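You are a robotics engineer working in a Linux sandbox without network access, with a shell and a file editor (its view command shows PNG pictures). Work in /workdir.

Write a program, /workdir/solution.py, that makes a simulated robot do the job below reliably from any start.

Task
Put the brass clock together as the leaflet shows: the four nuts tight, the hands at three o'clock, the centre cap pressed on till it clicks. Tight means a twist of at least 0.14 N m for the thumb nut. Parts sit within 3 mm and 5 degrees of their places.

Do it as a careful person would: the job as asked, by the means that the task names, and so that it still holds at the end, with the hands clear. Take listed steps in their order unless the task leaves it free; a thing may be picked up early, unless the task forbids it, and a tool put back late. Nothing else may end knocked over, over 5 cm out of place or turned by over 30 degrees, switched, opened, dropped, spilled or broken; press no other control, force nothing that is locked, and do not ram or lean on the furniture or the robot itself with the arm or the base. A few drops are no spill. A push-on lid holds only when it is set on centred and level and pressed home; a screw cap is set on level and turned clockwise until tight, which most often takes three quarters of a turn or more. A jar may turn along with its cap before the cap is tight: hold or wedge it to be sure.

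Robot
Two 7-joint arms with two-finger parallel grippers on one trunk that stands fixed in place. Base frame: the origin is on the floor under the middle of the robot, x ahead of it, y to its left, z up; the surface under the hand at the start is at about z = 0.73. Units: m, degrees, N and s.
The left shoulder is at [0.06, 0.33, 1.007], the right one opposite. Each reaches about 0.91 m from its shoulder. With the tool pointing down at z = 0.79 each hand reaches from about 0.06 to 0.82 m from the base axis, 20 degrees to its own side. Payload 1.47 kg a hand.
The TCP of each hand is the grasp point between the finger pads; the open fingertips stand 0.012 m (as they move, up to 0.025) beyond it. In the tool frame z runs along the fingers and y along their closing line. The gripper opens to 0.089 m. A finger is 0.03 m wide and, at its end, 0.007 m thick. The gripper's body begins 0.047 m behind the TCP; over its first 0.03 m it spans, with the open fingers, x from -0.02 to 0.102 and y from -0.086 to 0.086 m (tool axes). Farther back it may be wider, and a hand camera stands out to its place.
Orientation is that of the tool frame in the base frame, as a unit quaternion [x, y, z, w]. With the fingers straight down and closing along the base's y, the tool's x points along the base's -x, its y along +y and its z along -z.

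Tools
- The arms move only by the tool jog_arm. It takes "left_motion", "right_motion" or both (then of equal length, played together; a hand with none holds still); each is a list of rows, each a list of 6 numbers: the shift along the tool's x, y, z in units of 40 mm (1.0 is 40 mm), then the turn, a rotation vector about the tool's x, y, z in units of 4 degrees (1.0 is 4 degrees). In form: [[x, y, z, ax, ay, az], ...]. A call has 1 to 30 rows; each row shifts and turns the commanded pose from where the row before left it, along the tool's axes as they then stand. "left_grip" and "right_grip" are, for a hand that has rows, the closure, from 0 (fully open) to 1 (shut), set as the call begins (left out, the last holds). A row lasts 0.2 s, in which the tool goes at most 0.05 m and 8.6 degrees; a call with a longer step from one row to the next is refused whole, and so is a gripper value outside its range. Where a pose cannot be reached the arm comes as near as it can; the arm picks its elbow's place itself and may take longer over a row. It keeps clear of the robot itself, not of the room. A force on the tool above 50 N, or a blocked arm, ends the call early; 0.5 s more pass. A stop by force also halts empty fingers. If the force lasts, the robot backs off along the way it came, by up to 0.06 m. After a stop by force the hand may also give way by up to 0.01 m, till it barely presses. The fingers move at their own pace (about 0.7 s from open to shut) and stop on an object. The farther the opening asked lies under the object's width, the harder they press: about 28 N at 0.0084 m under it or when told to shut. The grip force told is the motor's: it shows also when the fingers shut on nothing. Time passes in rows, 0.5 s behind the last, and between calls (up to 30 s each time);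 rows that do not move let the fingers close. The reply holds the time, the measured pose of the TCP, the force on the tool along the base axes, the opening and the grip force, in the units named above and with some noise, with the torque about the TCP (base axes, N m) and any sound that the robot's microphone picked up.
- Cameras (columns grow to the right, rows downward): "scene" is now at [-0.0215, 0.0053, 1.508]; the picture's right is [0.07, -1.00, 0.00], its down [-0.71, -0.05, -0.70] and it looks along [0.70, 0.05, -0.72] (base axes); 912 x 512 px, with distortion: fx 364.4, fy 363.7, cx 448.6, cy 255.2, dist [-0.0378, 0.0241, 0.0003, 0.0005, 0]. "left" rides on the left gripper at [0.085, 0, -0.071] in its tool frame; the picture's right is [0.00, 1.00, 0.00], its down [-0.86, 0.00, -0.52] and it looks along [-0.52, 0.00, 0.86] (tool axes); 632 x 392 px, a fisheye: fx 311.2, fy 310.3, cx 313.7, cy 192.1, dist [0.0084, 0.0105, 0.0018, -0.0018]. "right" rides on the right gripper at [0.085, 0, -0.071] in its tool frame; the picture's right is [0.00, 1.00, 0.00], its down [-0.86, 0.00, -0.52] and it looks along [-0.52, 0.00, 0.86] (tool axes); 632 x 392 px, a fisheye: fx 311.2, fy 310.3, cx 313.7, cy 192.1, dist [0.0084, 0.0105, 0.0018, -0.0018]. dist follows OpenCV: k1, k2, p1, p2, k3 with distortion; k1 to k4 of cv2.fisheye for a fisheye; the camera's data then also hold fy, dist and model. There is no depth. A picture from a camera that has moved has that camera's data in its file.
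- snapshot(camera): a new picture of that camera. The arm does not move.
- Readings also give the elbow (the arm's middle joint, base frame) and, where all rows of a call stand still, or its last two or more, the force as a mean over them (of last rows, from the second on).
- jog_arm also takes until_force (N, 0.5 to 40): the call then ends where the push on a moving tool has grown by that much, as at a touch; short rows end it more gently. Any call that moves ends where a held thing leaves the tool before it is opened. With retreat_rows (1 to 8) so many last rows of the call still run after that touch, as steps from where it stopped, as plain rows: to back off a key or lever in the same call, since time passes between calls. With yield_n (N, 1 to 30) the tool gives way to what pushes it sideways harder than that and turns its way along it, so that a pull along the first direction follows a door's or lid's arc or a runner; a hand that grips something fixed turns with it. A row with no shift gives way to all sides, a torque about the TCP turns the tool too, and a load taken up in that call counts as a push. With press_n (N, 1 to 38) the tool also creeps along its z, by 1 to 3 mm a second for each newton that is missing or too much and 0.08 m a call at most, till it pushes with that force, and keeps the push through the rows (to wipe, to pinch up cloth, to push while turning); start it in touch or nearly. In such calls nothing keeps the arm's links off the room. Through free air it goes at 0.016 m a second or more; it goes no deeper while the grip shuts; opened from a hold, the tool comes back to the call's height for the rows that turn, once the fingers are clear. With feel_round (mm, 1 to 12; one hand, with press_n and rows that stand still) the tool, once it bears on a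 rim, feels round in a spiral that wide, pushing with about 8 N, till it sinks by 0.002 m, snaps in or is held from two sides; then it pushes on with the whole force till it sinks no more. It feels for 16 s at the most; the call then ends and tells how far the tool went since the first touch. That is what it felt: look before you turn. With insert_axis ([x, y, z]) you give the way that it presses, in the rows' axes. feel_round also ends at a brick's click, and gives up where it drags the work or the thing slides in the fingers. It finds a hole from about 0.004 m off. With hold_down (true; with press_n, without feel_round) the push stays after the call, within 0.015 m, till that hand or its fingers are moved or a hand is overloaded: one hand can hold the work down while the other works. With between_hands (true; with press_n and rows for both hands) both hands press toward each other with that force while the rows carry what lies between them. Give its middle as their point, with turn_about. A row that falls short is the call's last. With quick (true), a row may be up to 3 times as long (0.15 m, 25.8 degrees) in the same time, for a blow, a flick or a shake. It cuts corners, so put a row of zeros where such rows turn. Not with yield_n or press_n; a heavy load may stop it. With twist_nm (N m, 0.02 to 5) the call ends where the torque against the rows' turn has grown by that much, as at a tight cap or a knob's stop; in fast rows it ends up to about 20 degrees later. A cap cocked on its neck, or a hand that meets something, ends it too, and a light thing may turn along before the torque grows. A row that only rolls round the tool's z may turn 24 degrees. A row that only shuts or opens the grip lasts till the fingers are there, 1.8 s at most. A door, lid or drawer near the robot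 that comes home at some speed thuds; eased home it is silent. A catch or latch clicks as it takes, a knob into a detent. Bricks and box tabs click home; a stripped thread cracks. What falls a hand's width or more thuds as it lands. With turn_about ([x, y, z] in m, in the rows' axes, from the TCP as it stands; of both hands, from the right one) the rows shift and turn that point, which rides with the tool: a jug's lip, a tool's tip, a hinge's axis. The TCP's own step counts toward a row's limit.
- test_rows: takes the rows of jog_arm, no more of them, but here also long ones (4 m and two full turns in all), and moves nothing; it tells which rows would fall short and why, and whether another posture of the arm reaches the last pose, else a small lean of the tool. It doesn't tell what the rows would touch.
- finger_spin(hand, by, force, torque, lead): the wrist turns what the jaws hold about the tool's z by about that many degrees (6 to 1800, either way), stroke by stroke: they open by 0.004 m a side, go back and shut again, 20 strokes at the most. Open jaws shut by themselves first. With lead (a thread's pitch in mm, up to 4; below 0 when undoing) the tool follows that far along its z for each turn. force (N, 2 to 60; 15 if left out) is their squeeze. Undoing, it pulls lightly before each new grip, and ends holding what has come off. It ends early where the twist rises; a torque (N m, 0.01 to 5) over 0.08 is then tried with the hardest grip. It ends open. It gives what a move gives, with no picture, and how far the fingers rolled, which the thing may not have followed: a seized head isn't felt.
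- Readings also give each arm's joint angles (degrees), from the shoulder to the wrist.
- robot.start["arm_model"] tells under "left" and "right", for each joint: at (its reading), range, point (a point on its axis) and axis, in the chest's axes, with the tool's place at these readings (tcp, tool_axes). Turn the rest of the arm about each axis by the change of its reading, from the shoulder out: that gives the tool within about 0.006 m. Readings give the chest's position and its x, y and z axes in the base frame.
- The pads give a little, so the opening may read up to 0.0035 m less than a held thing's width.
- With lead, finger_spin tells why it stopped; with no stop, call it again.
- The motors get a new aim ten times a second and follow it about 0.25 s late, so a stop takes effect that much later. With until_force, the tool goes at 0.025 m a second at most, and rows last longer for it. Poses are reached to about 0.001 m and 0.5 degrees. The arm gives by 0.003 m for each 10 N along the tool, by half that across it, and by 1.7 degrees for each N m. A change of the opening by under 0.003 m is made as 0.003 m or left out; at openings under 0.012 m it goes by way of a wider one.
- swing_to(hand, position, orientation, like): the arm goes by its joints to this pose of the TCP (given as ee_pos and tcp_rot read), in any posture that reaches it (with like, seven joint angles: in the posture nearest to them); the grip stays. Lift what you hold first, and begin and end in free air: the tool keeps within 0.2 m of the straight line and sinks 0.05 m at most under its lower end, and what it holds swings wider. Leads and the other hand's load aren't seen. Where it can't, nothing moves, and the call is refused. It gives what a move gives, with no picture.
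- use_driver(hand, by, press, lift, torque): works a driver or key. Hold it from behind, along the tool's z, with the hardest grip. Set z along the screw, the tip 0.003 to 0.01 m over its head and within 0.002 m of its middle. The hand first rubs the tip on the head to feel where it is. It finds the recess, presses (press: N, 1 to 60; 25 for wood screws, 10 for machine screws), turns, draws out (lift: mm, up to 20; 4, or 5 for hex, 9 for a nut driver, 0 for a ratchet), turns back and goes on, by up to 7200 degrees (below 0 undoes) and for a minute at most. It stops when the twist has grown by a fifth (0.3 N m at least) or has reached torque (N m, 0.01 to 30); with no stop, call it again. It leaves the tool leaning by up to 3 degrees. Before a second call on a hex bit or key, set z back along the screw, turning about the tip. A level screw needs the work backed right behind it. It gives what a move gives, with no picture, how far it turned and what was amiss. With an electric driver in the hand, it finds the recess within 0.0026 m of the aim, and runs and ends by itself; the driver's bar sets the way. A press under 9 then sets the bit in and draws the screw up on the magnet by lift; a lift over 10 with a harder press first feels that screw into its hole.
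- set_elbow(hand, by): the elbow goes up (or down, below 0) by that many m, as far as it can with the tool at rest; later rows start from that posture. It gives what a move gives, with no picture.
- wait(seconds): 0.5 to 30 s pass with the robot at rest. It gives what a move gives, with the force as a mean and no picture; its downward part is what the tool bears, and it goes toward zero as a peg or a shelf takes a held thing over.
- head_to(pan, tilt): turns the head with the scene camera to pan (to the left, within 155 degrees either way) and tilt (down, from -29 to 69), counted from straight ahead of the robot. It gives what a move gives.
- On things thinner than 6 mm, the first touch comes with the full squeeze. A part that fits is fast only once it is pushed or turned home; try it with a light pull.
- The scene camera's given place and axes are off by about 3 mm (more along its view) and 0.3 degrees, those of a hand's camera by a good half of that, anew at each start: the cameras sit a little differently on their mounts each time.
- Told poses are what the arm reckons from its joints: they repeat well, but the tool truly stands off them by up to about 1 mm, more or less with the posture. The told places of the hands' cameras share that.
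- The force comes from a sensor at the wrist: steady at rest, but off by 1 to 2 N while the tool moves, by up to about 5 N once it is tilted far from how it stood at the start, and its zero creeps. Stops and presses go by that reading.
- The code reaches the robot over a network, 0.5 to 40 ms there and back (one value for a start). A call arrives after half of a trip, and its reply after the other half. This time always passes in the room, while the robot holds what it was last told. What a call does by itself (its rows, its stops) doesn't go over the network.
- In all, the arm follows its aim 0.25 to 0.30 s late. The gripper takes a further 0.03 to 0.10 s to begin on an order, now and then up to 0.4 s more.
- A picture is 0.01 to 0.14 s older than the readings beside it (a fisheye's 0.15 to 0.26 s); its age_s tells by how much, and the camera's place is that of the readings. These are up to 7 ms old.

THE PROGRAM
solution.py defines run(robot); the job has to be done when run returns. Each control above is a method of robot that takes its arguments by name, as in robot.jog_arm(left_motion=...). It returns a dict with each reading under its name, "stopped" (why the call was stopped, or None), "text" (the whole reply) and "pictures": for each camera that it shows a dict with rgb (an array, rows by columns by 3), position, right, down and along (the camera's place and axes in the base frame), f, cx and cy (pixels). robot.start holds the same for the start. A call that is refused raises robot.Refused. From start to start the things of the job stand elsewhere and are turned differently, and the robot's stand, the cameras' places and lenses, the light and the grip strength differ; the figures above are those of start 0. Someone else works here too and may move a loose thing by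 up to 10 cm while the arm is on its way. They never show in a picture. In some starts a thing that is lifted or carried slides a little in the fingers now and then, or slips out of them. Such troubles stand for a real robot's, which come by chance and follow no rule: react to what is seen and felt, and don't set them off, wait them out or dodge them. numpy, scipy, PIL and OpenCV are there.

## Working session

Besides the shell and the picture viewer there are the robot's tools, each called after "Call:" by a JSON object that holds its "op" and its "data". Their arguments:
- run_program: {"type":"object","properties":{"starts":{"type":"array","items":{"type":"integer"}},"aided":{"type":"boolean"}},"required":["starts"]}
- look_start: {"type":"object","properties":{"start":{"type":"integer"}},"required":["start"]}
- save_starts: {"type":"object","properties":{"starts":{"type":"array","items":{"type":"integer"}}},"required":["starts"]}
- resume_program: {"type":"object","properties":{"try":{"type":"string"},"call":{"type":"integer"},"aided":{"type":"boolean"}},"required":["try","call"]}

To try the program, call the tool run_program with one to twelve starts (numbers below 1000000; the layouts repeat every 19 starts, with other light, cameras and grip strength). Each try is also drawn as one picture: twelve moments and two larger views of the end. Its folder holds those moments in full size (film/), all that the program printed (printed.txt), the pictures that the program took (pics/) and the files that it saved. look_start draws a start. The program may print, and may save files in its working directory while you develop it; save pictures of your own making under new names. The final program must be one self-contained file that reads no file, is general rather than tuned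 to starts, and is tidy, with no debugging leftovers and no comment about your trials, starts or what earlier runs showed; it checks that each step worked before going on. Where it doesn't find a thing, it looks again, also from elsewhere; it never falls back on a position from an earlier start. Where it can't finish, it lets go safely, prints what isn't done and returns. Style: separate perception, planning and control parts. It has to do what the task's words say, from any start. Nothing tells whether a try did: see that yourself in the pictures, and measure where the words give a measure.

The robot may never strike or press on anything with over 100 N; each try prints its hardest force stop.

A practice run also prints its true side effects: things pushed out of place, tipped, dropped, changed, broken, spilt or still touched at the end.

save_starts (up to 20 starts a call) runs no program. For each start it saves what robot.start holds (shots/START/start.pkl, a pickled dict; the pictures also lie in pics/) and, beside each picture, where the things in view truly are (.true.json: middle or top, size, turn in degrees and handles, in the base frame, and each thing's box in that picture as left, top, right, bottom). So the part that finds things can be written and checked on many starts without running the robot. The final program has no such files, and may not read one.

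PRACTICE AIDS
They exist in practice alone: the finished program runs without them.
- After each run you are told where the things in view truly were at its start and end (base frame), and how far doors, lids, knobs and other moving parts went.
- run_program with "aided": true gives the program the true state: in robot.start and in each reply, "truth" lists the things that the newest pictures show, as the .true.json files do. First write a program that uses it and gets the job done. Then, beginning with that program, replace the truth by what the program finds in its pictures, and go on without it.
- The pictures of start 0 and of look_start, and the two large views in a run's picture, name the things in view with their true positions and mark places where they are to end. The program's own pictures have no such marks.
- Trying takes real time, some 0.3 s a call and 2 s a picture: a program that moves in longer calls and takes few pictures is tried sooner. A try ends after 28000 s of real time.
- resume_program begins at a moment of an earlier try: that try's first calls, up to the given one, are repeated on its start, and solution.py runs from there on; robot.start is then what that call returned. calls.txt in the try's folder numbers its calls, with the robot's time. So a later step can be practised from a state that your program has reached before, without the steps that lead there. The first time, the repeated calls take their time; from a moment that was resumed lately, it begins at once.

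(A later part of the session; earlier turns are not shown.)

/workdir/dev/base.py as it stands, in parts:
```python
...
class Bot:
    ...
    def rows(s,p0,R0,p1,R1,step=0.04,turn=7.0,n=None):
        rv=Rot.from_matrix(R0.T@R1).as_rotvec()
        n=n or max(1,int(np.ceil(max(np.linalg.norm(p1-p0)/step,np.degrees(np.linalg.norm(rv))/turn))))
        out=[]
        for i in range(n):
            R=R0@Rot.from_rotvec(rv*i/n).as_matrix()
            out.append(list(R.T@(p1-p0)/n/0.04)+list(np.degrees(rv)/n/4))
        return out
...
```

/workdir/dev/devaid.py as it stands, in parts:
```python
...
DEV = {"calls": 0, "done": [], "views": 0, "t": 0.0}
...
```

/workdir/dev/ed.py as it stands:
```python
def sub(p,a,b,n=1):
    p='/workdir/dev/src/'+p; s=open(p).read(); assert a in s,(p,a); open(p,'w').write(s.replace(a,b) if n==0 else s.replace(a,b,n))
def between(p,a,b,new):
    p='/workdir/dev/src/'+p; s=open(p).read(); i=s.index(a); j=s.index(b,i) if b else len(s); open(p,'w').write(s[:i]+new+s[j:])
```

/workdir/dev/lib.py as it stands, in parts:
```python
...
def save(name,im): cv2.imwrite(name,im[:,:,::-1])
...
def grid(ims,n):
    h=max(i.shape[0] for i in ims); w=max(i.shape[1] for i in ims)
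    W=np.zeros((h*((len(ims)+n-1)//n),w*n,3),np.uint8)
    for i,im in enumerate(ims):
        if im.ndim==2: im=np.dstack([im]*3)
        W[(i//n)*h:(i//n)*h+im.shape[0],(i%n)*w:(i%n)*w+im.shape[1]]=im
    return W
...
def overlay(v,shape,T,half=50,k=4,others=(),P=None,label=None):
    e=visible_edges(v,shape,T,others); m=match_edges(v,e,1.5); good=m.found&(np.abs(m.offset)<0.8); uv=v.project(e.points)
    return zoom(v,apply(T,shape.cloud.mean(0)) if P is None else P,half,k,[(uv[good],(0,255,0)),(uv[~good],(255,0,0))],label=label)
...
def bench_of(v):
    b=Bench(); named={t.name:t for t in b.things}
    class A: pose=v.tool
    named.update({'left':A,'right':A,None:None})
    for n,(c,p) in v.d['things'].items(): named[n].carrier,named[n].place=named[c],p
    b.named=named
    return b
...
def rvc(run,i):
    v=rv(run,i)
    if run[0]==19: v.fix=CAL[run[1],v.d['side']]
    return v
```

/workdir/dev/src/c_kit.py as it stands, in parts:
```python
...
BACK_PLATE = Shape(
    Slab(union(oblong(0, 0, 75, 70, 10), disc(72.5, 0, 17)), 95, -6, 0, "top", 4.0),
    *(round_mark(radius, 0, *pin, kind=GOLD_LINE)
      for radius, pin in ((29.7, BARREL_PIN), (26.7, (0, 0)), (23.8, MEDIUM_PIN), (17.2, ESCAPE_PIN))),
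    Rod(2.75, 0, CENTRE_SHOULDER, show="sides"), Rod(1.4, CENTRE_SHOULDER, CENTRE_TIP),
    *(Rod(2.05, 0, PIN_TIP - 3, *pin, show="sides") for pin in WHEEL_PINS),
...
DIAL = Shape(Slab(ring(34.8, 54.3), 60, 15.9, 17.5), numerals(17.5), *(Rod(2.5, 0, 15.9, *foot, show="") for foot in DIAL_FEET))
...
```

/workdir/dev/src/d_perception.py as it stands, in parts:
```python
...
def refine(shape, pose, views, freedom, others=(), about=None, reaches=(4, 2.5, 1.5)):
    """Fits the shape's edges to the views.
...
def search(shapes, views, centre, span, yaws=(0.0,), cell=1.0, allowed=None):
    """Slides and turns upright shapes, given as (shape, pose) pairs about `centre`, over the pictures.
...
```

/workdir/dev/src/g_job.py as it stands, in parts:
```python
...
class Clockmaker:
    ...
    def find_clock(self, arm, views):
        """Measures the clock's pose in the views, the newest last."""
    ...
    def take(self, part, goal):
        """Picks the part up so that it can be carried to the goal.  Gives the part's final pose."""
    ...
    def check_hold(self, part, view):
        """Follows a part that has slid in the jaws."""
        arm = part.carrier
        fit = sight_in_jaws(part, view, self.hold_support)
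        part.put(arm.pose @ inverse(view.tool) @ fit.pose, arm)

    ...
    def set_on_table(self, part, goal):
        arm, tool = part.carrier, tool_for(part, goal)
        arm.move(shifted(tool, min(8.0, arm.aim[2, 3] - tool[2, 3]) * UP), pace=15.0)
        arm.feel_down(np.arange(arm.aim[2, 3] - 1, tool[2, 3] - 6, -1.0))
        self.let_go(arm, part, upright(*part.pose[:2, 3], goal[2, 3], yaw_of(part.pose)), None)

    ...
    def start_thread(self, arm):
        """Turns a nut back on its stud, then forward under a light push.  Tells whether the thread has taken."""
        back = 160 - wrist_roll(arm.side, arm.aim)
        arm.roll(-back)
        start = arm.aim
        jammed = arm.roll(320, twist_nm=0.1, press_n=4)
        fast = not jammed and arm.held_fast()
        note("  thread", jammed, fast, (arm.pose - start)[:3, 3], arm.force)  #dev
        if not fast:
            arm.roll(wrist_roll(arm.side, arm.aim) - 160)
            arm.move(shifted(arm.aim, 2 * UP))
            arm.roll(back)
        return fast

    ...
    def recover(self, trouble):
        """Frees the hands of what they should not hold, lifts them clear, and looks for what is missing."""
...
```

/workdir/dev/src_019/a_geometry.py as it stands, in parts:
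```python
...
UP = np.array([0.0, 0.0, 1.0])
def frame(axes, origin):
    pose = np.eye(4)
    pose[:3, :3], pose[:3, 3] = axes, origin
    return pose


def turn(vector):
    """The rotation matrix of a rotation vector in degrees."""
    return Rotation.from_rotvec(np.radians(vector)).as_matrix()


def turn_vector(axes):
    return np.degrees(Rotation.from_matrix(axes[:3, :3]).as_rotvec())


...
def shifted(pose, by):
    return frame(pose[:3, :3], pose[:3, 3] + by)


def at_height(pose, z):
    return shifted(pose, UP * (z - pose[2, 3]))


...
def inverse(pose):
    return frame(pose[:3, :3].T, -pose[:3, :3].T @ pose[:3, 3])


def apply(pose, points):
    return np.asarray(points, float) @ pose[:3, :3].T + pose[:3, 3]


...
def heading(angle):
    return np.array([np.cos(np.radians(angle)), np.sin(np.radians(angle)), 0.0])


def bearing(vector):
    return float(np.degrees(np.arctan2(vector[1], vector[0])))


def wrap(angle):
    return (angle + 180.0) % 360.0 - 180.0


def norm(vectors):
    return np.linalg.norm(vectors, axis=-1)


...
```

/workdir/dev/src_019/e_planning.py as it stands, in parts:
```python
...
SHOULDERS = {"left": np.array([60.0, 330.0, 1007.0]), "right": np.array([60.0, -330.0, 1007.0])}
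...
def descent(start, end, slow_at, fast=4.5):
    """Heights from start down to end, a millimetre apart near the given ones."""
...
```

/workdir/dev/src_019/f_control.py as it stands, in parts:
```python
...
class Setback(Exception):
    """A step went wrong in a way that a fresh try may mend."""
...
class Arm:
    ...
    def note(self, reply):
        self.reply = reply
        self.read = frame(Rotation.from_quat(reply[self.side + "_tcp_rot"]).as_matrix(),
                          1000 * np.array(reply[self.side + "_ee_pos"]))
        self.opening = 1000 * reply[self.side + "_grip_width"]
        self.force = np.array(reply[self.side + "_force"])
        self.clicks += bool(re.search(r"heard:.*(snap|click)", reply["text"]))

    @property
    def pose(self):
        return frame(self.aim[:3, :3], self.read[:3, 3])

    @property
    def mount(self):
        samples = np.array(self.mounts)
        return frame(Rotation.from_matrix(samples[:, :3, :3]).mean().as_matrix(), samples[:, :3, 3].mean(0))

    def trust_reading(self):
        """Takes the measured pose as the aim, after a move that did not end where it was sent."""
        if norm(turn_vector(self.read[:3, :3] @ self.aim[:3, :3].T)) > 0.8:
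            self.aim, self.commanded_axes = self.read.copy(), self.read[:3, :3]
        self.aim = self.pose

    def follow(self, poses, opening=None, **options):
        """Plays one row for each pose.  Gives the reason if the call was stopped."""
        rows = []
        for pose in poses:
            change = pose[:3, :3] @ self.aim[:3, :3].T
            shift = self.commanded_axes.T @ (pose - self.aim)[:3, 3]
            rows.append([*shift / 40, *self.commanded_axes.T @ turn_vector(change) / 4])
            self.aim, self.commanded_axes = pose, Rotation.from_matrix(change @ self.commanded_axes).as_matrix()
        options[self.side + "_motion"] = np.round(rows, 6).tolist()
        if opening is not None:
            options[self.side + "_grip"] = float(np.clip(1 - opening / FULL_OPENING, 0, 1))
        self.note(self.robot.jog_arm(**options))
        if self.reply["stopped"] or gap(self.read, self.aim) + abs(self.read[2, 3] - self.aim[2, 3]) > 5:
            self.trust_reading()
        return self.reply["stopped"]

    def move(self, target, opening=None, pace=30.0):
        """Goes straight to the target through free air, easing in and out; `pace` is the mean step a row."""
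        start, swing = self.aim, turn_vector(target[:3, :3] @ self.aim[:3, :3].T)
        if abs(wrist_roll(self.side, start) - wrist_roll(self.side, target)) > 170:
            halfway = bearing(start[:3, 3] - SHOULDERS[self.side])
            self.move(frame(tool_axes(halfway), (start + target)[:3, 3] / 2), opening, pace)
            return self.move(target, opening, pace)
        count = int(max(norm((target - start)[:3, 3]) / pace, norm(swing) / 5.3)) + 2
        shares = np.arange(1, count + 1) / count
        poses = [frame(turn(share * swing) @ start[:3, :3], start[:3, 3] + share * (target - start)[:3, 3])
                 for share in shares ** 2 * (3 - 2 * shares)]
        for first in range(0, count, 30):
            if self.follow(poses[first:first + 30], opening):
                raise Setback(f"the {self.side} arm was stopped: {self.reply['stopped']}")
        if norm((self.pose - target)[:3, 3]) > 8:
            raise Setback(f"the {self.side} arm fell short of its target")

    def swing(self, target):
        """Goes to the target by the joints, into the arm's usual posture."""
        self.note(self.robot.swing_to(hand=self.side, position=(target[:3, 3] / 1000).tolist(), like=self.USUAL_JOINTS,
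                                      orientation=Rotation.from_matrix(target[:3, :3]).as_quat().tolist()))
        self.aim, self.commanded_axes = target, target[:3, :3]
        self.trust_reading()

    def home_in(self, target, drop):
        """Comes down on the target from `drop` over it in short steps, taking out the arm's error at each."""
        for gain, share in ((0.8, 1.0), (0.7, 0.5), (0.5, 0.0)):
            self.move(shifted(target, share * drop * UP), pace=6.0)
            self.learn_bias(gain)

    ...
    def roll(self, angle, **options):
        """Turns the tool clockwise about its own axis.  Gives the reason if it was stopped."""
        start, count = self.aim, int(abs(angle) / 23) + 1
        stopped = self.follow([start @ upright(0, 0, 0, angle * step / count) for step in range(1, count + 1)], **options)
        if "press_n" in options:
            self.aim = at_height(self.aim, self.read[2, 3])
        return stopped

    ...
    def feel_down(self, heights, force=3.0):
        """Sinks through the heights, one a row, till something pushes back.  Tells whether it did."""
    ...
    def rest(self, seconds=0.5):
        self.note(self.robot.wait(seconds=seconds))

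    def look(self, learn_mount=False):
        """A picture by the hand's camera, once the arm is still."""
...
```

```bash
cd /workdir; cat > /tmp/show.py <<'E'
import sys,re
run,a,b,skip=sys.argv[1],int(sys.argv[2]),int(sys.argv[3]),sys.argv[4]
n=0
for l in open('/workdir/runs/%s/log.txt'%run):
    if l[0]!=' ':
        n=int(l.split()[0])
        if a<=n<=b: print(l.strip()[:110],end=' ')
    elif a<=n<=b:
        ps=[p.strip() for p in l.split('|')]
        print('::',' | '.join(re.sub(r'^(left|right)_','',p) for p in ps if not p.startswith(skip) and not any(w in p for w in ('time_s','torque:','gripper_force','mean force','tcp_rot')))[:420])
E
for s in 2 6; do grep -n -B4 -m1 -E "fell short|steps farther" runs/019_start$s/notes.txt | cut -c1-150; done; python - <<'E'
import pickle
d=pickle.load(open('/workdir/shots/0/start.pkl','rb'))
print([j['range'] for j in d['arm_model']['right']['joints']] if 'joints' in d['arm_model']['right'] else d['arm_model']['right'])
E
python /tmp/show.py 019_start1 868 875 left
```

```text
130-c330 v30   insert [1.93 1.88 -0.00] from [0.43 2.62 50.45] to [0.63 2.42 47.75] True F [0.80 1.10 0.40]
131-c331 v30 SETBACK the anchor does not go on
132-c331 v30 GAVE UP anchor
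133-c334 v30 park (740.00 -280.00 730.00 yaw -105.88)
134:c335 v30 SETBACK the left arm fell short of its target
238-c604 v59   insert [1.80 1.32 0.00] from [1.87 0.55 42.47] to [2.07 0.65 39.97] True F [1.10 -0.20 1.00]
239-c606 v59   insert [1.59 -1.10 0.00] from [1.77 -0.35 42.87] to [1.57 0.15 40.27] True F [1.30 2.30 0.90]
240-c608 v59   insert [1.80 1.32 0.00] from [1.97 -0.05 43.07] to [2.07 0.75 39.87] True F [1.30 0.20 0.60]
241-c609 v59 SETBACK the pillar 2 does not go on
242:c612 v59 SETBACK the right arm fell short of its target
{'at': [107.69, -40.09, -87.02, 102.87, -40.54, 82.07, -151.63], 'range': [[-175.0, 175.0], [-116.0, 118.0], [-175.0, 175.0], [-3.0, 181.0], [-175.0, 175.0], [-95.0, 178.0], [-175.0, 175.0]], 'point': [[0.06, -0.33, 0.0], [0.06, -0.33, 0.0], [0.1173, -0.5098, 0.2242], [0.1667, -0.4918, 0.2259], [0.4964, -0.3715, 0.2371], [0.4964, -0.3715, 0.2371], [0.5634, -0.3355, 0.1402]], 'axis': [[0.0, 0.0, 1.0], [-0.9527, -0.3039, 0.0], [0.1957, -0.6135, 0.765], [-0.2818, 0.712, 0.6431], [0.8721, 0.4695, -0.1377], [-0.4741, 0.8805, -0.0009], [0.0008, -0.0006, -1.0]], 'slides': [False, False, False, False, False, False, False], 'tcp': [0.5635, -0.3356, -0.0096], 'tool_axes': [[-1.0, 0.0011, -0.0008], [0.0011, 1.0, -0.0006], [0.0008, -0.0006, -1.0]]}
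868 jog_arm {'until_force': 3.0, 'right_motion': 9} :: ee_pos: [0.6847, -0.0515, 0.8262] | force: [-0.2, 0.5, 0.0] | grip_width: 0.0288 | joint angles: [19.9, 52.4, 7.2, 62.3, -6.3, 65.4, 9.1]
869 finger_spin {'hand': 'right', 'by': 1080, 'torque': 0.2, 'lead': 1.0} :: ee_pos: [0.6863, -0.0534, 0.8261] | force: [0.0, 0.7, -0.1] | grip_width: 0.0055 | joint angles: [55.0, 76.6, -78.1, 57.1, 72.2, 87.7, 176.5] | fingers rolled: 222.0 | strokes: 9 | stopped: the arm has no room for the strokes
870 finger_spin {'hand': 'right', 'by': 1080, 'torque': 0.2, 'lead': 1.0} :: ee_pos: [0.6863, -0.0534, 0.8262] | force: [-0.1, 0.8, -0.1] | grip_width: 0.0055 | joint angles: [55.0, 76.6, -78.1, 57.1, 72.2, 87.7, 176.5] | fingers rolled: 2.0 | strokes: 5 | stopped: the arm has no room for the strokes
871 finger_spin {'hand': 'right', 'by': 1080, 'torque': 0.2, 'lead': 1.0} :: ee_pos: [0.6863, -0.0534, 0.8262] | force: [0.0, 0.6, 0.0] | grip_width: 0.0055 | joint angles: [55.0, 76.6, -78.1, 57.1, 72.2, 87.7, 176.4] | fingers rolled: 2.0 | strokes: 5 | stopped: the arm has no room for the strokes
872 jog_arm {'right_motion': 1, 'right_grip': 0.6737907761529809} :: ee_pos: [0.6863, -0.0534, 0.8262] | force: [-0.1, 0.6, 0.0] | grip_width: 0.0288 | joint angles: [55.0, 76.6, -78.1, 57.1, 72.2, 87.7, 176.4]
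873 jog_arm {'right_motion': 4} :: ee_pos: [0.6857, -0.053, 0.8417] | force: [-0.1, 0.3, 0.0] | grip_width: 0.0288 | joint angles: [54.8, 86.5, -99.5, 55.8, 92.2, 100.0, 175.6]
874 jog_arm {'right_motion': 4} :: ee_pos: [0.6852, -0.0519, 0.8427] | force: [-0.2, 0.3, -0.1] | grip_width: 0.0288 | joint angles: [54.7, 86.3, -99.4, 55.6, 92.1, 100.0, 175.7] | right hand out of reach, approached as far as the arm can: row 1 (row 1: joint 7 at its end (1 is at the shoulder); short by 0.005 m and 0.0 degrees)
875 wait {'seconds': 0.5} :: ee_pos: [0.6852, -0.0519, 0.8425] | force: [-0.2, 0.3, -0.1] | grip_width: 0.0288 | joint angles: [54.7, 86.4, -99.4, 55.6, 92.1, 100.0, 175.7]
```

```bash
cd /workdir; for s in 3 4 7 8 9 10 11 12; do echo == $s; awk '/take nut/{f=1} /take dial/{f=0} f' runs/019_start$s/notes.txt | python -c "
import sys,re
o=''
for l in sys.stdin:
    t=l.split(None,2)[2]
    if t.startswith('take nut'): o+='\n'+' '.join(t.split()[1:4])
    elif t.startswith('insert'): o+=' i%.1f'%float(re.search(r'to \[(.*?)\]',t).group(1).split()[2])
    elif t.startswith('thread'): o+=' T(%s %s %s)'%(t.split()[1][:4],re.search(r'(True|False) \[',t).group(1)[0],re.search(r'\[(.*?)\]',t).group(1).split()[2])
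    elif t.startswith('spin'): o+=' S(%s z%s r%s)'%(t.split()[1][0],re.search(r'\[(.*?)\]',t).group(1).split()[2],re.search(r'rolled: ([\d.]+)',t).group(1) if 'rolled' in t else '?')
    elif t.startswith('seated'): o+=' seat '+t.split()[1]+' z'+t.split()[5]
    elif 'SETBACK' in t and 'no arm' not in t: o+=' !'+t[8:30].strip()
print(o[1:])
"; done
```

```text
== 3
== 4
nut 2 right !the right arm was stop
nut 3 right i5.1 T(None T 0.30) S(F z32.00 r1080.0) S(T z30.00 r781.0) seat 0.96 z0.45
nut 4 right i7.4 T(None F -3.20) i4.5 T(None T -0.70) S(F z31.40 r1080.0) S(T z29.10 r775.0) seat 1.00 z0.08
== 7
nut 1 left i9.0 i6.2 T(None F -1.30) i4.8 T(None T -0.60) S(F z30.50 r910.0) S(T z27.50 r952.0) seat 0.91 z-0.73
nut 2 right i6.1 T(None F -0.40) i5.7 T(None T -0.20) S(F z33.20 r910.0) S(T z30.10 r951.0) seat 0.95 z0.16
nut 3 right i6.4 T(None T -0.50) S(F z33.00 r1080.0) S(T z31.00 r756.0) seat 0.92 z-0.04
nut 4 right i6.4 T(None T -0.60) S(F z33.60 r1080.0) S(T z32.00 r752.0) seat 0.96 z-0.36
== 8
nut 1 left !the nut 1 is not where
nut 2 right !the nut 2 is not where
nut 3 left !the nut 3 is not where
nut 4 right !the nut 4 is not where
nut 4 right !the nut 4 is not where
nut 4 right !the nut 4 is not where
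nut 4 right !the nut 4 is not where
nut 4 right !the nut 4 is not where
== 9
nut 1 left i7.8 i5.9 T(None T -1.20) S(F z32.90 r1080.0) S(T z31.50 r783.0) seat 0.92 z0.45
nut 2 right i5.9 T(None T -1.20) S(F z30.40 r1080.0) S(T z28.40 r757.0) seat 0.91 z-0.86
nut 3 right i6.0 T(None T -0.20) S(F z32.20 r1080.0) S(T z29.80 r782.0) seat 0.97 z0.05
nut 4 right i5.7 T(None T -0.50) S(F z30.40 r1080.0) S(T z28.00 r753.0) seat 0.93 z-0.41
== 10
nut 2 right i6.4 T(None T -0.30) S(F z32.60 r1080.0) S(T z32.10 r758.0) seat 0.92 z0.20
nut 3 right i6.3 T(None T -1.00) S(F z32.90 r1080.0) S(T z31.00 r768.0) seat 0.96 z0.61
nut 4 right i6.3 T(None T -0.80) S(F z33.30 r1080.0) S(T z31.80 r777.0) seat 0.95 z0.05
== 11
nut 1 left !the left arm was stopp
nut 2 right i5.4 T(None T -1.40) S(F z30.60 r910.0) S(T z29.00 r932.0) seat 0.86 z-0.89
nut 3 right i8.0 i5.2 T(None T -0.70) S(F z30.80 r1080.0) S(T z28.20 r781.0) seat 0.97 z-0.51
nut 4 right i8.1 i5.2 T(None T -0.20) S(F z31.50 r1080.0) S(T z29.20 r775.0) seat 0.93 z-0.66
== 12
nut 1 left i8.5 i7.7 i8.4 T(None T -4.30) S(F z31.30 r1080.0) S(T z29.50 r808.0) seat 0.95 z0.65
nut 2 right i7.1 T(None T -2.90) S(F z31.20 r1080.0) S(T z28.40 r808.0) seat 0.86 z-0.76
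nut 3 right !the jaws did not close
nut 3 right !the nut 3 is not where
nut 3 right !the nut 3 is not where
nut 3 right !the nut 3 is not where
nut 3 right !the nut 3 is not where
nut 4 right i5.2 T(None T -0.30) S(F z30.80 r1080.0) S(T z28.20 r753.0) seat 0.86 z0.05Traceback (most recent call last):
  File "<string>", line 5, in <module>
    t=l.split(None,2)[2]
      ~~~~~~~~~~~~~~~^^^
IndexError: list index out of range
```

```bash
cd /workdir; awk '/take pillar 2/{f=1} f' runs/019_start6/notes.txt | grep -v insert | head -16 | cut -c1-170; echo; awk '/take minute/{f=1} f' runs/019_start7/notes.txt | head -14 | cut -c1-150; echo;  awk '/take hour hand/{f=1} f' runs/019_start10/notes.txt | head -12 | cut -c1-150; grep -h -B1 "left the tool" runs/019_start*/log.txt | cut -c1-60 | grep jog
```

```text
c526 v50 take pillar 2 right yaw 15 lean 0 (637.88 -143.94 743.06 yaw -0.11) s1.00 n74 [0.50 -0.49 0.03]
c534 v51   gripped w 14.8 off [0.29 -0.69 0.07] F [0.50 0.20 0.70] (637.37 -143.26 743.08 yaw -0.11) s0.81 n57 moved [-0.51 0.68 0.04]
c534 v51   in hand [-0.56 -0.12 11.28] plan [0.00 0.00 11.40]
c535 v51 SETBACK the right arm was stopped: stopped in row 7 (right hand): the held thing left the tool; the commanded pose is now the measured one
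c537 v51 LOST pillar 2 (637.29 -143.87 772.62 yaw -0.11)
c554 v55 find pillar 2 (855.43 -318.29 730.01 yaw -0.00) s0.27 n79 was (637.29 -143.87 730.00 yaw -0.11)
c557 v56 take pillar 2 right yaw 45 lean 0 (634.44 -148.17 730.03 yaw -0.11) s0.52 n54 [-2.85 -4.31 0.03]
c565 v57   gripped w 15.1 off [-0.02 -0.24 -0.36] F [0.40 -0.20 0.90] (633.71 -148.36 730.01 yaw -0.11) s0.43 n35 moved [-0.73 -0.19 0.01]
c565 v57   in hand [-0.64 -0.14 11.76] plan [-0.00 0.00 11.40]
c570 v58   hold 0.54 unmoved 0.22 ref 0.43 57 [-4.24 -0.08 -2.54] [0.29 6.65 0.02]
c570 v58   clock (611.64 18.52 745.71 yaw -0.66) s0.75 n523 [0.72 -0.04 -0.29]
c574 v59   hold 0.59 unmoved 0.53 ref 0.43 59 [-0.13 0.00 0.16] [0.17 0.24 -0.00]
c574 v59   clock (611.42 18.51 745.45 yaw -0.64) s0.83 n483 [-0.22 -0.00 -0.55]
c609 v59 SETBACK the pillar 2 does not go on
c612 v59 SETBACK the right arm fell short of its target
c615 v59 SETBACK the right arm fell short of its target

c703 v101 take minute hand right yaw 7 lean 0 (621.27 -332.00 744.29 yaw 6.47) s0.98 n121 [2.04 -1.59 -0.03]
c711 v102   gripped w 13.9 off [-0.29 0.09 -0.57] F [0.60 -0.10 -0.70] (621.90 -331.94 744.31 yaw 7.07) s0.68 n111 moved [0.62 0.06 -0.01]
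c711 v102   in hand [0.83 -0.22 22.79] plan [0.00 0.00 22.20]
c716 v103   hold 0.65 unmoved 0.62 ref 0.68 111 [-0.19 0.02 0.17] [-0.02 1.68 -0.17]
c716 v103   clock (607.34 19.48 745.87 yaw -2.94) s0.40 n442 [-0.27 0.73 -0.13]
c716 v103 SETBACK the back plate is not where it was
c731 v106 find back plate (608.20 19.40 746.03 yaw -2.96) s0.61 n156 was (607.61 18.75 746.00 yaw -2.95)
c734 v107   hold 0.68 unmoved 0.63 ref 0.68 110 [-0.05 -0.00 0.14] [-0.00 1.16 0.06]
c734 v107   clock (607.28 19.23 745.92 yaw -2.93) s0.37 n454 [-0.92 -0.18 -0.12]
c734 v107 SETBACK the back plate is not where it was
c749 v110 find back plate (608.24 19.33 746.03 yaw -2.76) s0.62 n156 was (608.20 19.40 746.03 yaw -2.96)
c752 v111   hold 0.73 unmoved 0.63 ref 0.68 111 [-0.43 0.02 0.64] [-0.02 1.70 -0.09]
c752 v111   clock (607.37 19.36 745.90 yaw -2.91) s0.39 n451 [-0.87 0.03 -0.13]
c752 v111 SETBACK the back plate is not where it was

c632 v90 take hour hand right yaw -3 lean 0 (607.14 -323.66 744.20 yaw -3.61) s0.94 n100 [0.17 0.34 -0.06]
c640 v91   gripped w 14.0 off [0.18 -0.26 -0.51] F [-0.20 -0.20 -0.30] (607.31 -323.68 744.19 yaw -3.04) s0.71 n89 moved [0.17 -0.02 -0.07]
c640 v91   in hand [-0.00 0.23 22.78] plan [0.00 0.00 22.20]
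c645 v92   hold 0.85 unmoved 0.79 ref 0.71 89 [-0.61 0.04 0.75] [-0.01 -0.35 -0.10]
c645 v92   clock (615.45 4.27 745.88 yaw 3.10) s0.76 n631 [1.10 1.00 -0.12]
c649 v93   hold 0.75 unmoved 0.67 ref 0.71 89 [0.22 0.00 0.32] [0.02 2.94 -0.06]
c649 v93   clock (615.45 4.61 746.06 yaw 3.07) s0.67 n600 [0.00 0.34 0.06]
c653 v93   insert [0.00 0.00 0.00] from [-0.02 0.09 28.02] to [-0.02 -0.31 24.22] True F [-0.20 -0.90 0.10]
c655 v93   insert [-0.12 0.29 -0.00] from [-0.12 0.79 27.82] to [0.08 0.99 25.42] True F [-0.10 -0.30 0.30]
c657 v93   insert [-0.10 0.16 -0.00] from [0.08 -0.21 28.42] to [-0.32 -0.01 24.32] True F [-0.10 -0.40 -0.40]
c659 v93   insert [0.37 0.16 -0.00] from [0.88 0.29 27.02] to [0.68 -0.11 24.72] True F [-0.40 -0.50 -0.30]
c661 v93   insert [0.05 0.36 -0.00] from [0.58 1.19 27.82] to [-0.12 -0.41 23.62] True F [-0.20 -0.50 -0.30]
183 jog_arm {'left_motion': 6}
536 jog_arm {'left_motion': 7}
404 jog_arm {'right_motion': 7}
535 jog_arm {'right_motion': 7}
```

```bash
cd /workdir; python - <<'E'
import re,glob,numpy as np
np.set_printoptions(suppress=True,precision=2,linewidth=200)
for s in range(1,13):
    part=None
    for l in open('runs/019_start%d/notes.txt'%s):
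        m=re.search(r'take (.*) (left|right)',l)
        if m: part=m.group(1)
        m=re.search(r'(c\d+ v\d+) +hold (\S+) unmoved (\S+) ref (\S+) (\d+) \[(.*?)\] \[(.*?)\]',l)
        if m:
            a,u,r=map(float,m.group(2,3,4)); d=np.array(m.group(6).split(),float); t=np.array(m.group(7).split(),float)
            if (u<0.7*r or a-u>0.3 or np.abs(d).max()>1.6 or np.abs(t).max()>2.5) : print(s,part,m.group(1),a,u,r,d,t)
E
```

```text
1 anchor c195 v39 0.83 0.68 0.74 [-0.1   0.04 -0.46] [ 0.41 -2.84 -1.01]
1 pillar 4 c754 v89 0.86 0.42 0.73 [ 0.37  0.15 -1.04] [ 0.08 -3.76 -0.  ]
2 anchor c247 v27 0.91 0.57 0.71 [ 0.31 -0.03 -0.64] [ 0.05 -2.06 -0.11]
3 anchor c87 v15 0.85 0.62 0.6 [-0.03 -0.07 -0.51] [ 0.28 -2.77 -0.53]
3 pillar 2 c342 v47 0.96 0.22 0.93 [ 0.47 -0.06  1.44] [ 0.04 -0.75  0.  ]
3 nut 3 c533 v77 0.95 0.1 0.98 [ 0.46 -0.01  2.02] [ 0.08 -0.07 -0.  ]
4 medium wheel c208 v35 0.74 0.53 0.83 [-0.14  0.    3.33] [ 0.17  0.63 -0.  ]
4 dial c528 v81 0.18 0.14 0.5 [-0.34  0.04  1.04] [-0.26 -1.32  0.12]
4 dial c532 v82 0.23 0.2 0.5 [-0.34  0.28  0.64] [-0.21  0.96  0.19]
4 hour hand c862 v101 0.51 0.24 0.7 [-0.97  0.1   0.25] [-0.04 -0.41  0.15]
4 hour hand c866 v102 0.6 0.45 0.7 [-0.61 -0.04 -0.12] [-0.05  0.55  0.18]
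4 cap c1171 v137 0.82 0.65 0.53 [ 0.26 -0.02 -0.55] [ 0.02  2.54 -0.  ]
5 pillar 4 c701 v135 0.84 0.33 0.66 [-0.15  0.15  1.24] [-0.46  0.73  0.  ]
5 pillar 4 c705 v136 0.79 0.37 0.66 [-0.24  0.13  1.37] [-0.31  0.86  0.  ]
5 dial c918 v166 0.89 0.58 0.62 [-0.39  0.12  0.91] [0.09 0.47 0.16]
5 hour hand c983 v176 0.6 0.46 0.69 [-0.37 -0.3   0.91] [ 0.07  3.19 -0.14]
5 minute hand c1012 v181 0.67 0.59 0.67 [-0.11 -0.03  0.14] [ 0.02  3.85 -0.02]
5 cap c1642 v249 0.77 0.74 0.71 [-0.53  0.04  0.07] [-0.03  4.18  0.  ]
6 pillar 2 c570 v58 0.54 0.22 0.43 [-4.24 -0.08 -2.54] [0.29 6.65 0.02]
6 pillar 2 c621 v60 0.47 0.1 0.43 [-0.5   0.04  2.03] [-0.08  2.89  0.  ]
8 dial c1179 v231 0.69 0.19 0.9 [-0.34  0.27 -3.42] [ 1.27  0.3  -0.04]
8 dial c1202 v236 0.36 0.13 0.9 [-0.   -0.05 -0.77] [ 0.05  8.33 -0.4 ]
8 dial c1221 v240 0.54 0.35 0.9 [-2.16 -0.16 -4.64] [-0.34 -7.72 -0.61]
10 anchor c92 v15 0.89 0.56 0.53 [-0.47 -0.02 -0.13] [ 0.39 -2.85 -0.77]
10 hour hand c649 v93 0.75 0.67 0.71 [0.22 0.   0.32] [ 0.02  2.94 -0.06]
10 cap c779 v106 0.72 0.63 0.73 [-0.05  0.02 -0.17] [0.02 3.97 0.  ]
11 barrel c298 v36 0.83 0.56 0.57 [ 0.87 -0.05 -1.85] [-0.14  0.05  0.  ]
11 large wheel c329 v41 0.8 0.49 0.45 [ 1.79 -0.08 -1.51] [0.12 0.41 0.  ]
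11 medium wheel c359 v46 0.82 0.64 0.69 [ 1.67  0.09 -1.63] [-0.24  0.53 -0.  ]
12 large wheel c174 v30 0.77 0.28 0.68 [ 0.59 -0.02  4.28] [-0.03  0.01  0.  ]
```

```bash
cd /workdir; awk '/take hour hand/{f=1} f' runs/019_start10/notes.txt | sed -n 13,32p | cut -c1-130; python /tmp/show.py 019_start10 652 655 left; cat > /tmp/t.py <<'E'
exec(open('/workdir/dev/lib.py').read())
ims=[]
for j in (91,92,93,94,95):
    v=rvc((19,10),j); b=bench_of(v); p=b.hands[0]
    if j==91: P=p.pose
    else: P=p.pose
    ims.append(overlay(v,p.shape,P,75,4,P=apply(P,[5,0,0]),label=str(j)))
v=rvc((19,10),93); b=bench_of(v); ims.append(overlay(v,BACK_PLATE,b.clock.pose,75,4,P=apply(b.clock.pose,[0,0,85])))
save('/workdir/pics/a.png',grid(ims,3))
E
python /tmp/t.py
```

```text
c663 v93   insert [0.02 0.41 0.00] from [0.08 0.99 28.22] to [-0.02 0.89 25.42] True F [0.00 -0.30 0.30]
c665 v93   insert [-0.65 0.29 0.00] from [-1.12 1.09 28.22] to [-0.52 1.09 25.22] True F [0.00 -0.30 0.30]
c667 v93   insert [0.44 0.34 0.00] from [0.28 0.69 27.82] to [0.58 -0.51 24.22] True F [-0.20 -0.50 -0.30]
c669 v93   insert [-0.85 -0.10 0.00] from [-0.92 0.79 27.62] to [-0.42 -0.11 23.62] True F [0.00 -0.50 -0.60]
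c671 v93   insert [0.48 0.35 0.00] from [0.78 0.99 27.52] to [0.78 1.09 25.32] True F [-0.30 -0.10 0.20]
c673 v93   insert [0.39 0.37 0.00] from [-0.42 1.29 28.32] to [-0.12 -0.11 23.42] True F [-0.30 -0.50 -0.40]
c675 v93   insert [0.61 0.35 0.00] from [0.98 0.89 27.42] to [0.88 0.89 25.22] True F [0.00 -0.20 0.30]
c677 v93   insert [-1.06 0.24 0.00] from [-0.92 0.69 28.42] to [-0.42 0.09 23.72] True F [1.00 -1.60 -0.70]
c679 v93   insert [-0.47 -1.00 -0.00] from [-0.82 -0.21 26.82] to [-0.62 -0.31 16.82] True F [-0.30 -0.30 0.10]
c681 v93   insert [-0.20 -1.04 0.00] from [-0.62 -1.41 19.82] to [-0.22 -1.21 2.22] True F [0.10 -0.90 -0.40]
c683 v93   insert [1.23 0.30 -0.00] from [0.08 -1.41 3.62] to [0.08 -1.51 3.52] True F [-1.30 -2.80 -0.40]
c684 v93 SETBACK the hour hand does not go on
c690 v94   hold 0.82 unmoved 0.67 ref 0.71 89 [-0.84 0.06 0.67] [0.01 1.87 0.02]
c690 v94   clock (614.94 4.19 745.79 yaw 3.10) s0.76 n635 [-0.51 -0.42 -0.21]
c694 v95   hold 0.73 unmoved 0.64 ref 0.71 89 [-0.46 0.04 0.38] [-0.00 2.30 -0.02]
c694 v95   clock (614.92 4.55 745.98 yaw 3.13) s0.65 n602 [-0.02 0.36 -0.02]
c698 v95   insert [0.00 0.00 0.00] from [0.11 0.44 27.62] to [0.21 -0.16 17.12] True F [-0.10 -0.40 0.10]
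c700 v95   insert [-0.12 0.29 -0.00] from [0.11 -0.06 20.02] to [0.01 -0.26 16.92] True F [-0.10 -0.50 0.20]
c702 v95   insert [-0.25 0.35 -0.00] from [-0.19 0.14 19.72] to [-0.29 -0.06 17.12] True F [-0.30 -0.90 -0.30]
c704 v95   insert [0.10 0.52 -0.00] from [-0.19 -0.06 19.02] to [-0.09 0.04 18.02] True F [-0.80 -1.50 -0.60]
652 jog_arm {'right_motion': 2} :: ee_pos: [0.6157, 0.0047, 0.8668] | force: [0.0, -0.3, -0.3] | grip_width: 0.014 | joint angles: [34.2, 40.6, -4.6, 75.7, 3.7, 63.6, 116.5]
653 jog_arm {'until_force': 3.0, 'right_motion': 21} :: ee_pos: [0.6157, 0.0043, 0.863] | force: [-0.2, -0.9, 0.1] | grip_width: 0.014 | joint angles: [34.2, 40.9, -4.7, 75.9, 3.7, 63.2, 116.5] | stopped in row 6 (right hand): the force on the tool changed by as much as was asked; the commanded pose now lies on the row's line, as far along as the tool got
654 jog_arm {'right_motion': 2} :: ee_pos: [0.6156, 0.0054, 0.8666] | force: [-0.1, -0.2, -0.6] | grip_width: 0.014 | joint angles: [34.2, 40.7, -4.6, 75.6, 3.7, 63.6, 116.6]
655 jog_arm {'until_force': 3.0, 'right_motion': 20} :: ee_pos: [0.6158, 0.0056, 0.8642] | force: [-0.1, -0.3, 0.3] | grip_width: 0.014 | joint angles: [34.2, 40.9, -4.7, 75.7, 3.7, 63.3, 116.6] | stopped in row 6 (right hand): the force on the tool changed by as much as was asked; the commanded pose now lies on the row's line, as far along as the tool got
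```

View /workdir/pics/a.png

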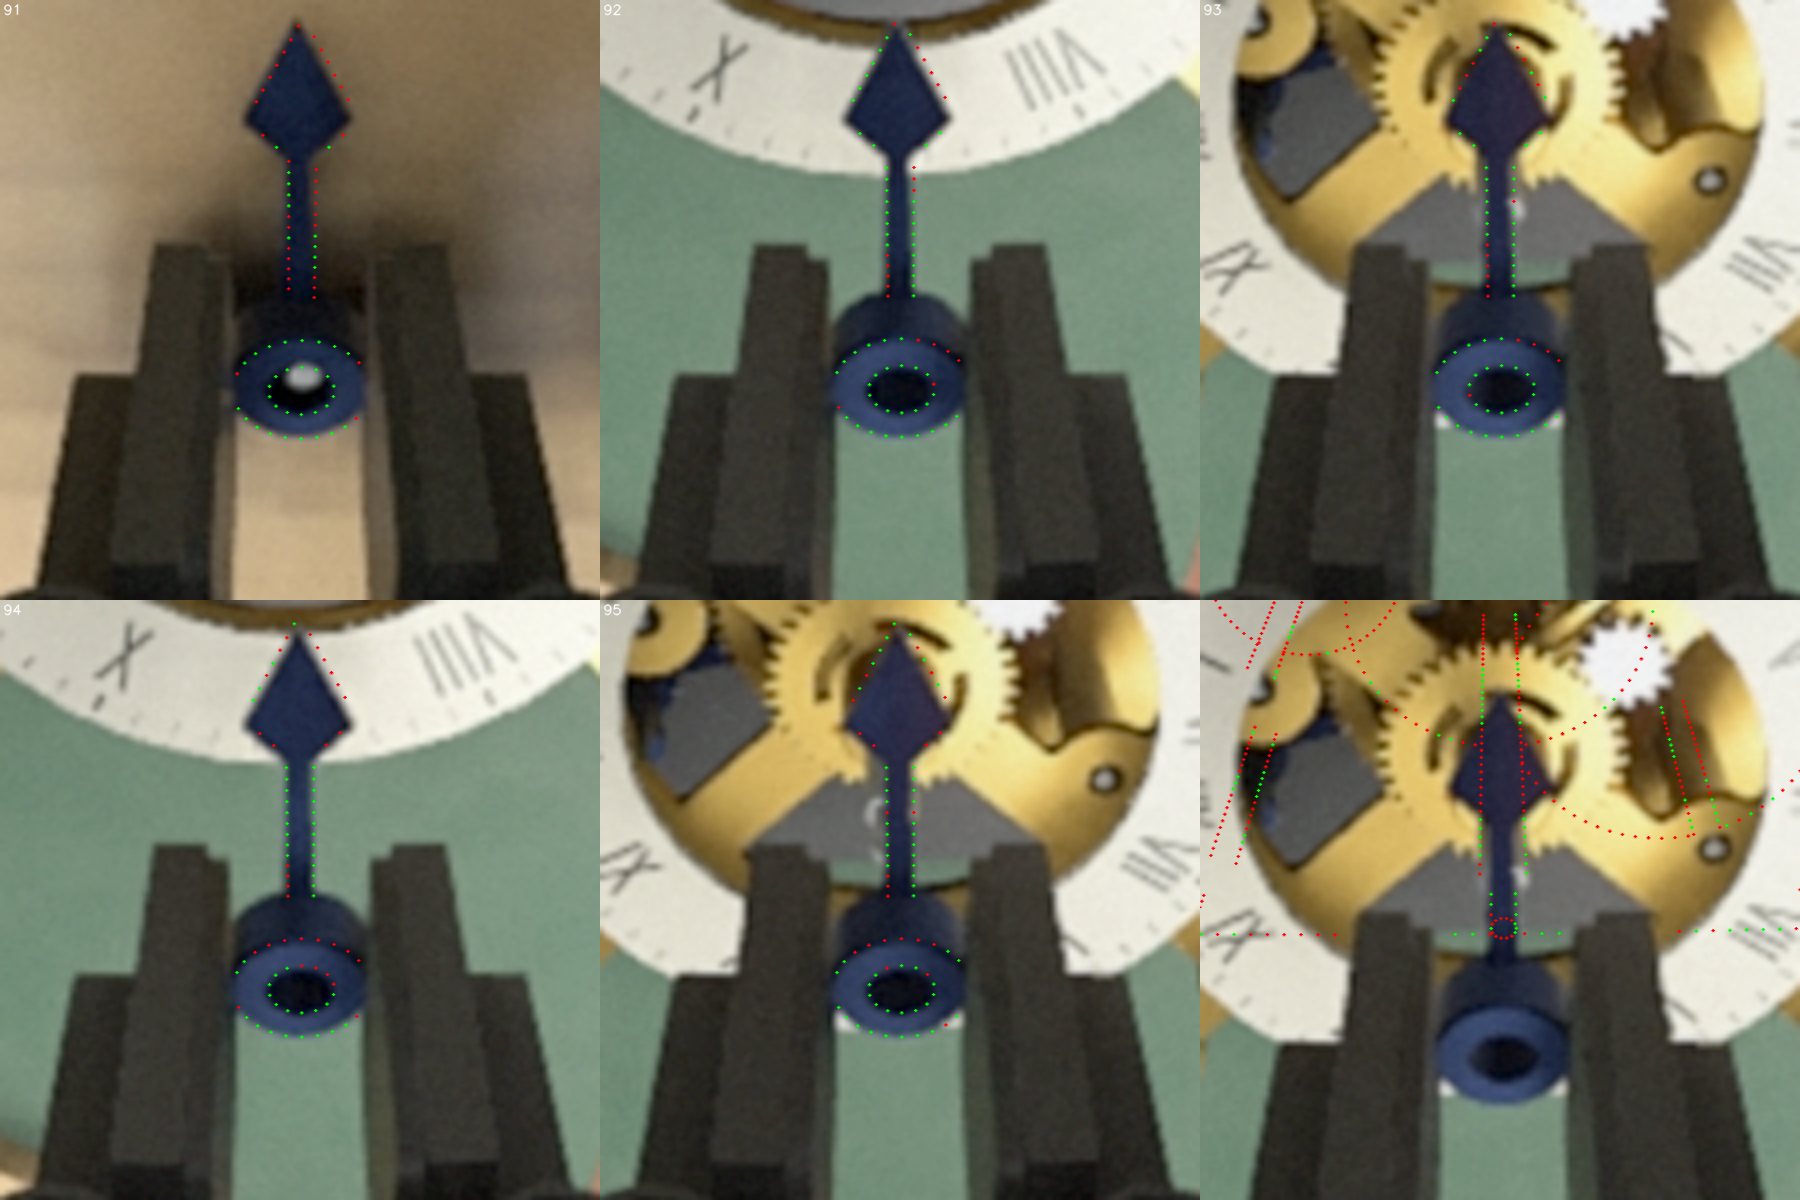

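```bash
cd /workdir; cat > /tmp/e.py <<'E'
exec(open('/workdir/dev/ed.py').read())
between('f_control.py','    def move(self','    def swing(','''    def move(self, target, opening=None, pace=30.0):
        """Goes straight to the target through free air, easing in and out; `pace` is the mean step a row."""
        start, shoulder = self.aim, SHOULDERS[self.side]
        sweep = (wrist_roll(self.side, target) - self.wrist_roll
                 + wrap(bearing(target[:3, 3] - shoulder) - bearing(start[:3, 3] - shoulder)))
        tilt = turn_vector(turn(-sweep * UP) @ target[:3, :3] @ start[:3, :3].T)
        count = int(max(norm((target - start)[:3, 3]) / pace, (abs(sweep) + norm(tilt)) / 5.3)) + 2
        shares = np.arange(1, count + 1) / count
        poses = [frame(turn(share * sweep * UP) @ turn(share * tilt) @ start[:3, :3],
                       start[:3, 3] + share * (target - start)[:3, 3]) for share in shares ** 2 * (3 - 2 * shares)]
        for first in range(0, count, 30):
            if self.follow(poses[first:first + 30], opening):
                raise Setback(f"the {self.side} arm was stopped: {self.reply['stopped']}")
            if norm((self.pose - poses[:first + 30][-1])[:3, 3]) > 8:
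                raise Setback(f"the {self.side} arm fell short of its target")

''')
sub('f_control.py','''    @property
    def mount(self):''','''    @property
    def wrist_roll(self):
        return self.last_joint + wrap(wrist_roll(self.side, self.aim) - self.last_joint)

    @property
    def mount(self):''')
sub('f_control.py','''        self.force = np.array(reply''','''        self.last_joint = reply[self.side + "_joint angles"][-1]
        self.force = np.array(reply''')
sub('f_control.py','''        rows = []
        for pose in poses:
            change = pose[:3, :3] @ self.aim[:3, :3].T
            shift = self.commanded_axes.T @ (pose - self.aim)[:3, 3]
            rows.append([*shift / 40, *self.commanded_axes.T @ turn_vector(change) / 4])
            self.aim, self.commanded_axes = pose, Rotation.from_matrix(change @ self.commanded_axes).as_matrix()
''','''        rows, aim, axes = [], self.aim, self.commanded_axes
        for pose in poses:
            change = pose[:3, :3] @ aim[:3, :3].T
            rows.append([*axes.T @ (pose - aim)[:3, 3] / 40, *axes.T @ turn_vector(change) / 4])
            aim, axes = pose, Rotation.from_matrix(change @ axes).as_matrix()
''')
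sub('f_control.py','''        self.note(self.robot.jog_arm(**options))
''','''        self.note(self.robot.jog_arm(**options))
        self.aim, self.commanded_axes = aim, axes
''')
sub('g_job.py','back = 160 - wrist_roll(arm.side, arm.aim)','back = 160 - arm.wrist_roll')
sub('g_job.py','arm.roll(wrist_roll(arm.side, arm.aim) - 160)','arm.roll(arm.wrist_roll - 160)')
E
python /tmp/e.py; cat > dev/x4.py <<'E'

import dataclasses
def dial_tests(self):
    d = self.bench.dial; g0 = d.grip
    for lean, depth in [(0,4.5),(6,7),(12,9.7),(18,12.8),(18,4.5),(24,4.5),(30,4.5),(36,5),(42,6),(30,13),(42,13)]:
        d.grip = dataclasses.replace(g0, leans=(lean,), depth=depth, deepening=0.0, width=20.5)
        note("DIALTEST", lean, depth)
        try:
            self.take(d, d.pose); arm = d.carrier; goal = at_height(d.pose, 730); w0 = arm.opening
            arm.move(shifted(arm.aim, 30*UP), pace=6.0); a = arm.aim
            arm.move(shifted(a, [-20, -40, 60]), pace=20.0); arm.move(a, pace=20.0)
            v = arm.look(); e = v.tool @ d.place
            f = refine(DIAL, e, [v], [3,3,3,4,4,3], reaches=(8,5,3,1.5))
            note("DIALRES", lean, depth, "w %.1f -> %.1f" % (w0, arm.opening), "s %.2f" % f.support, (f.pose - e)[:3,3], turn_vector(f.pose @ inverse(e)))
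            self.set_on_table(d, goal)
        except Setback as e:
            note("DIALFAIL", e); self.recover(None)
    d.grip = dataclasses.replace(g0, leans=(0,))
_rng = np.random.default_rng(1)
def touches2(self, part, tool, force=3.0):
    arm, floor = part.carrier, tool[2, 3]
    off = 1.3 * heading(_rng.uniform(0, 360)); slow = [floor + gate for gate in part.gates] + [floor]
    arm.home_in(shifted(tool, off + (part.gates[0] + 2.5) * UP), 7.0)
    touched = arm.feel_down(descent(arm.aim[2, 3], floor - force, slow), force)
    note("  direct", off, "to", (arm.pose - tool)[:3, 3], touched, arm.force)
    for k in range(5):
        if arm.pose[2, 3] - floor < 1.5: break
        t0 = DEV["t"]; a0 = arm.aim
        arm.follow([arm.aim] * 2, press_n=6.0, feel_round=4.0, insert_axis=(arm.commanded_axes.T @ -UP).round(4).tolist())
        note("  FEEL", (arm.pose - tool)[:3, 3], turn_vector(arm.read @ inverse(a0)), arm.force, "%.1fs" % (DEV["t"] - t0), arm.opening, [l for l in arm.reply["text"].split("\n") if not l.startswith(("left_", "right_", "chest", "head", "time", "truth"))])
        arm.trust_reading(); arm.rest(); note("    rest", (arm.pose - tool)[:3, 3], arm.force)
    v = arm.look(); self.check_hold(part, v); self.find_clock(arm, [v])
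    yield arm.pose[2, 3] - floor
    raise Setback("feel failed")
Clockmaker.touches = touches2
_steps = Clockmaker.steps
def steps2(self):
    for n, s in _steps(self):
        if "nut" in n or "cap" in n or n in ("pillar 3", "pillar 4", "medium wheel", "check hands"): continue
        yield n, s
        if n == "calibrate right": yield "dial tests", partial(dial_tests, self)
Clockmaker.steps = steps2
TRIES = 2
E
python dev/build.py extra=dev/x4.py
```

```text
(no output)
```

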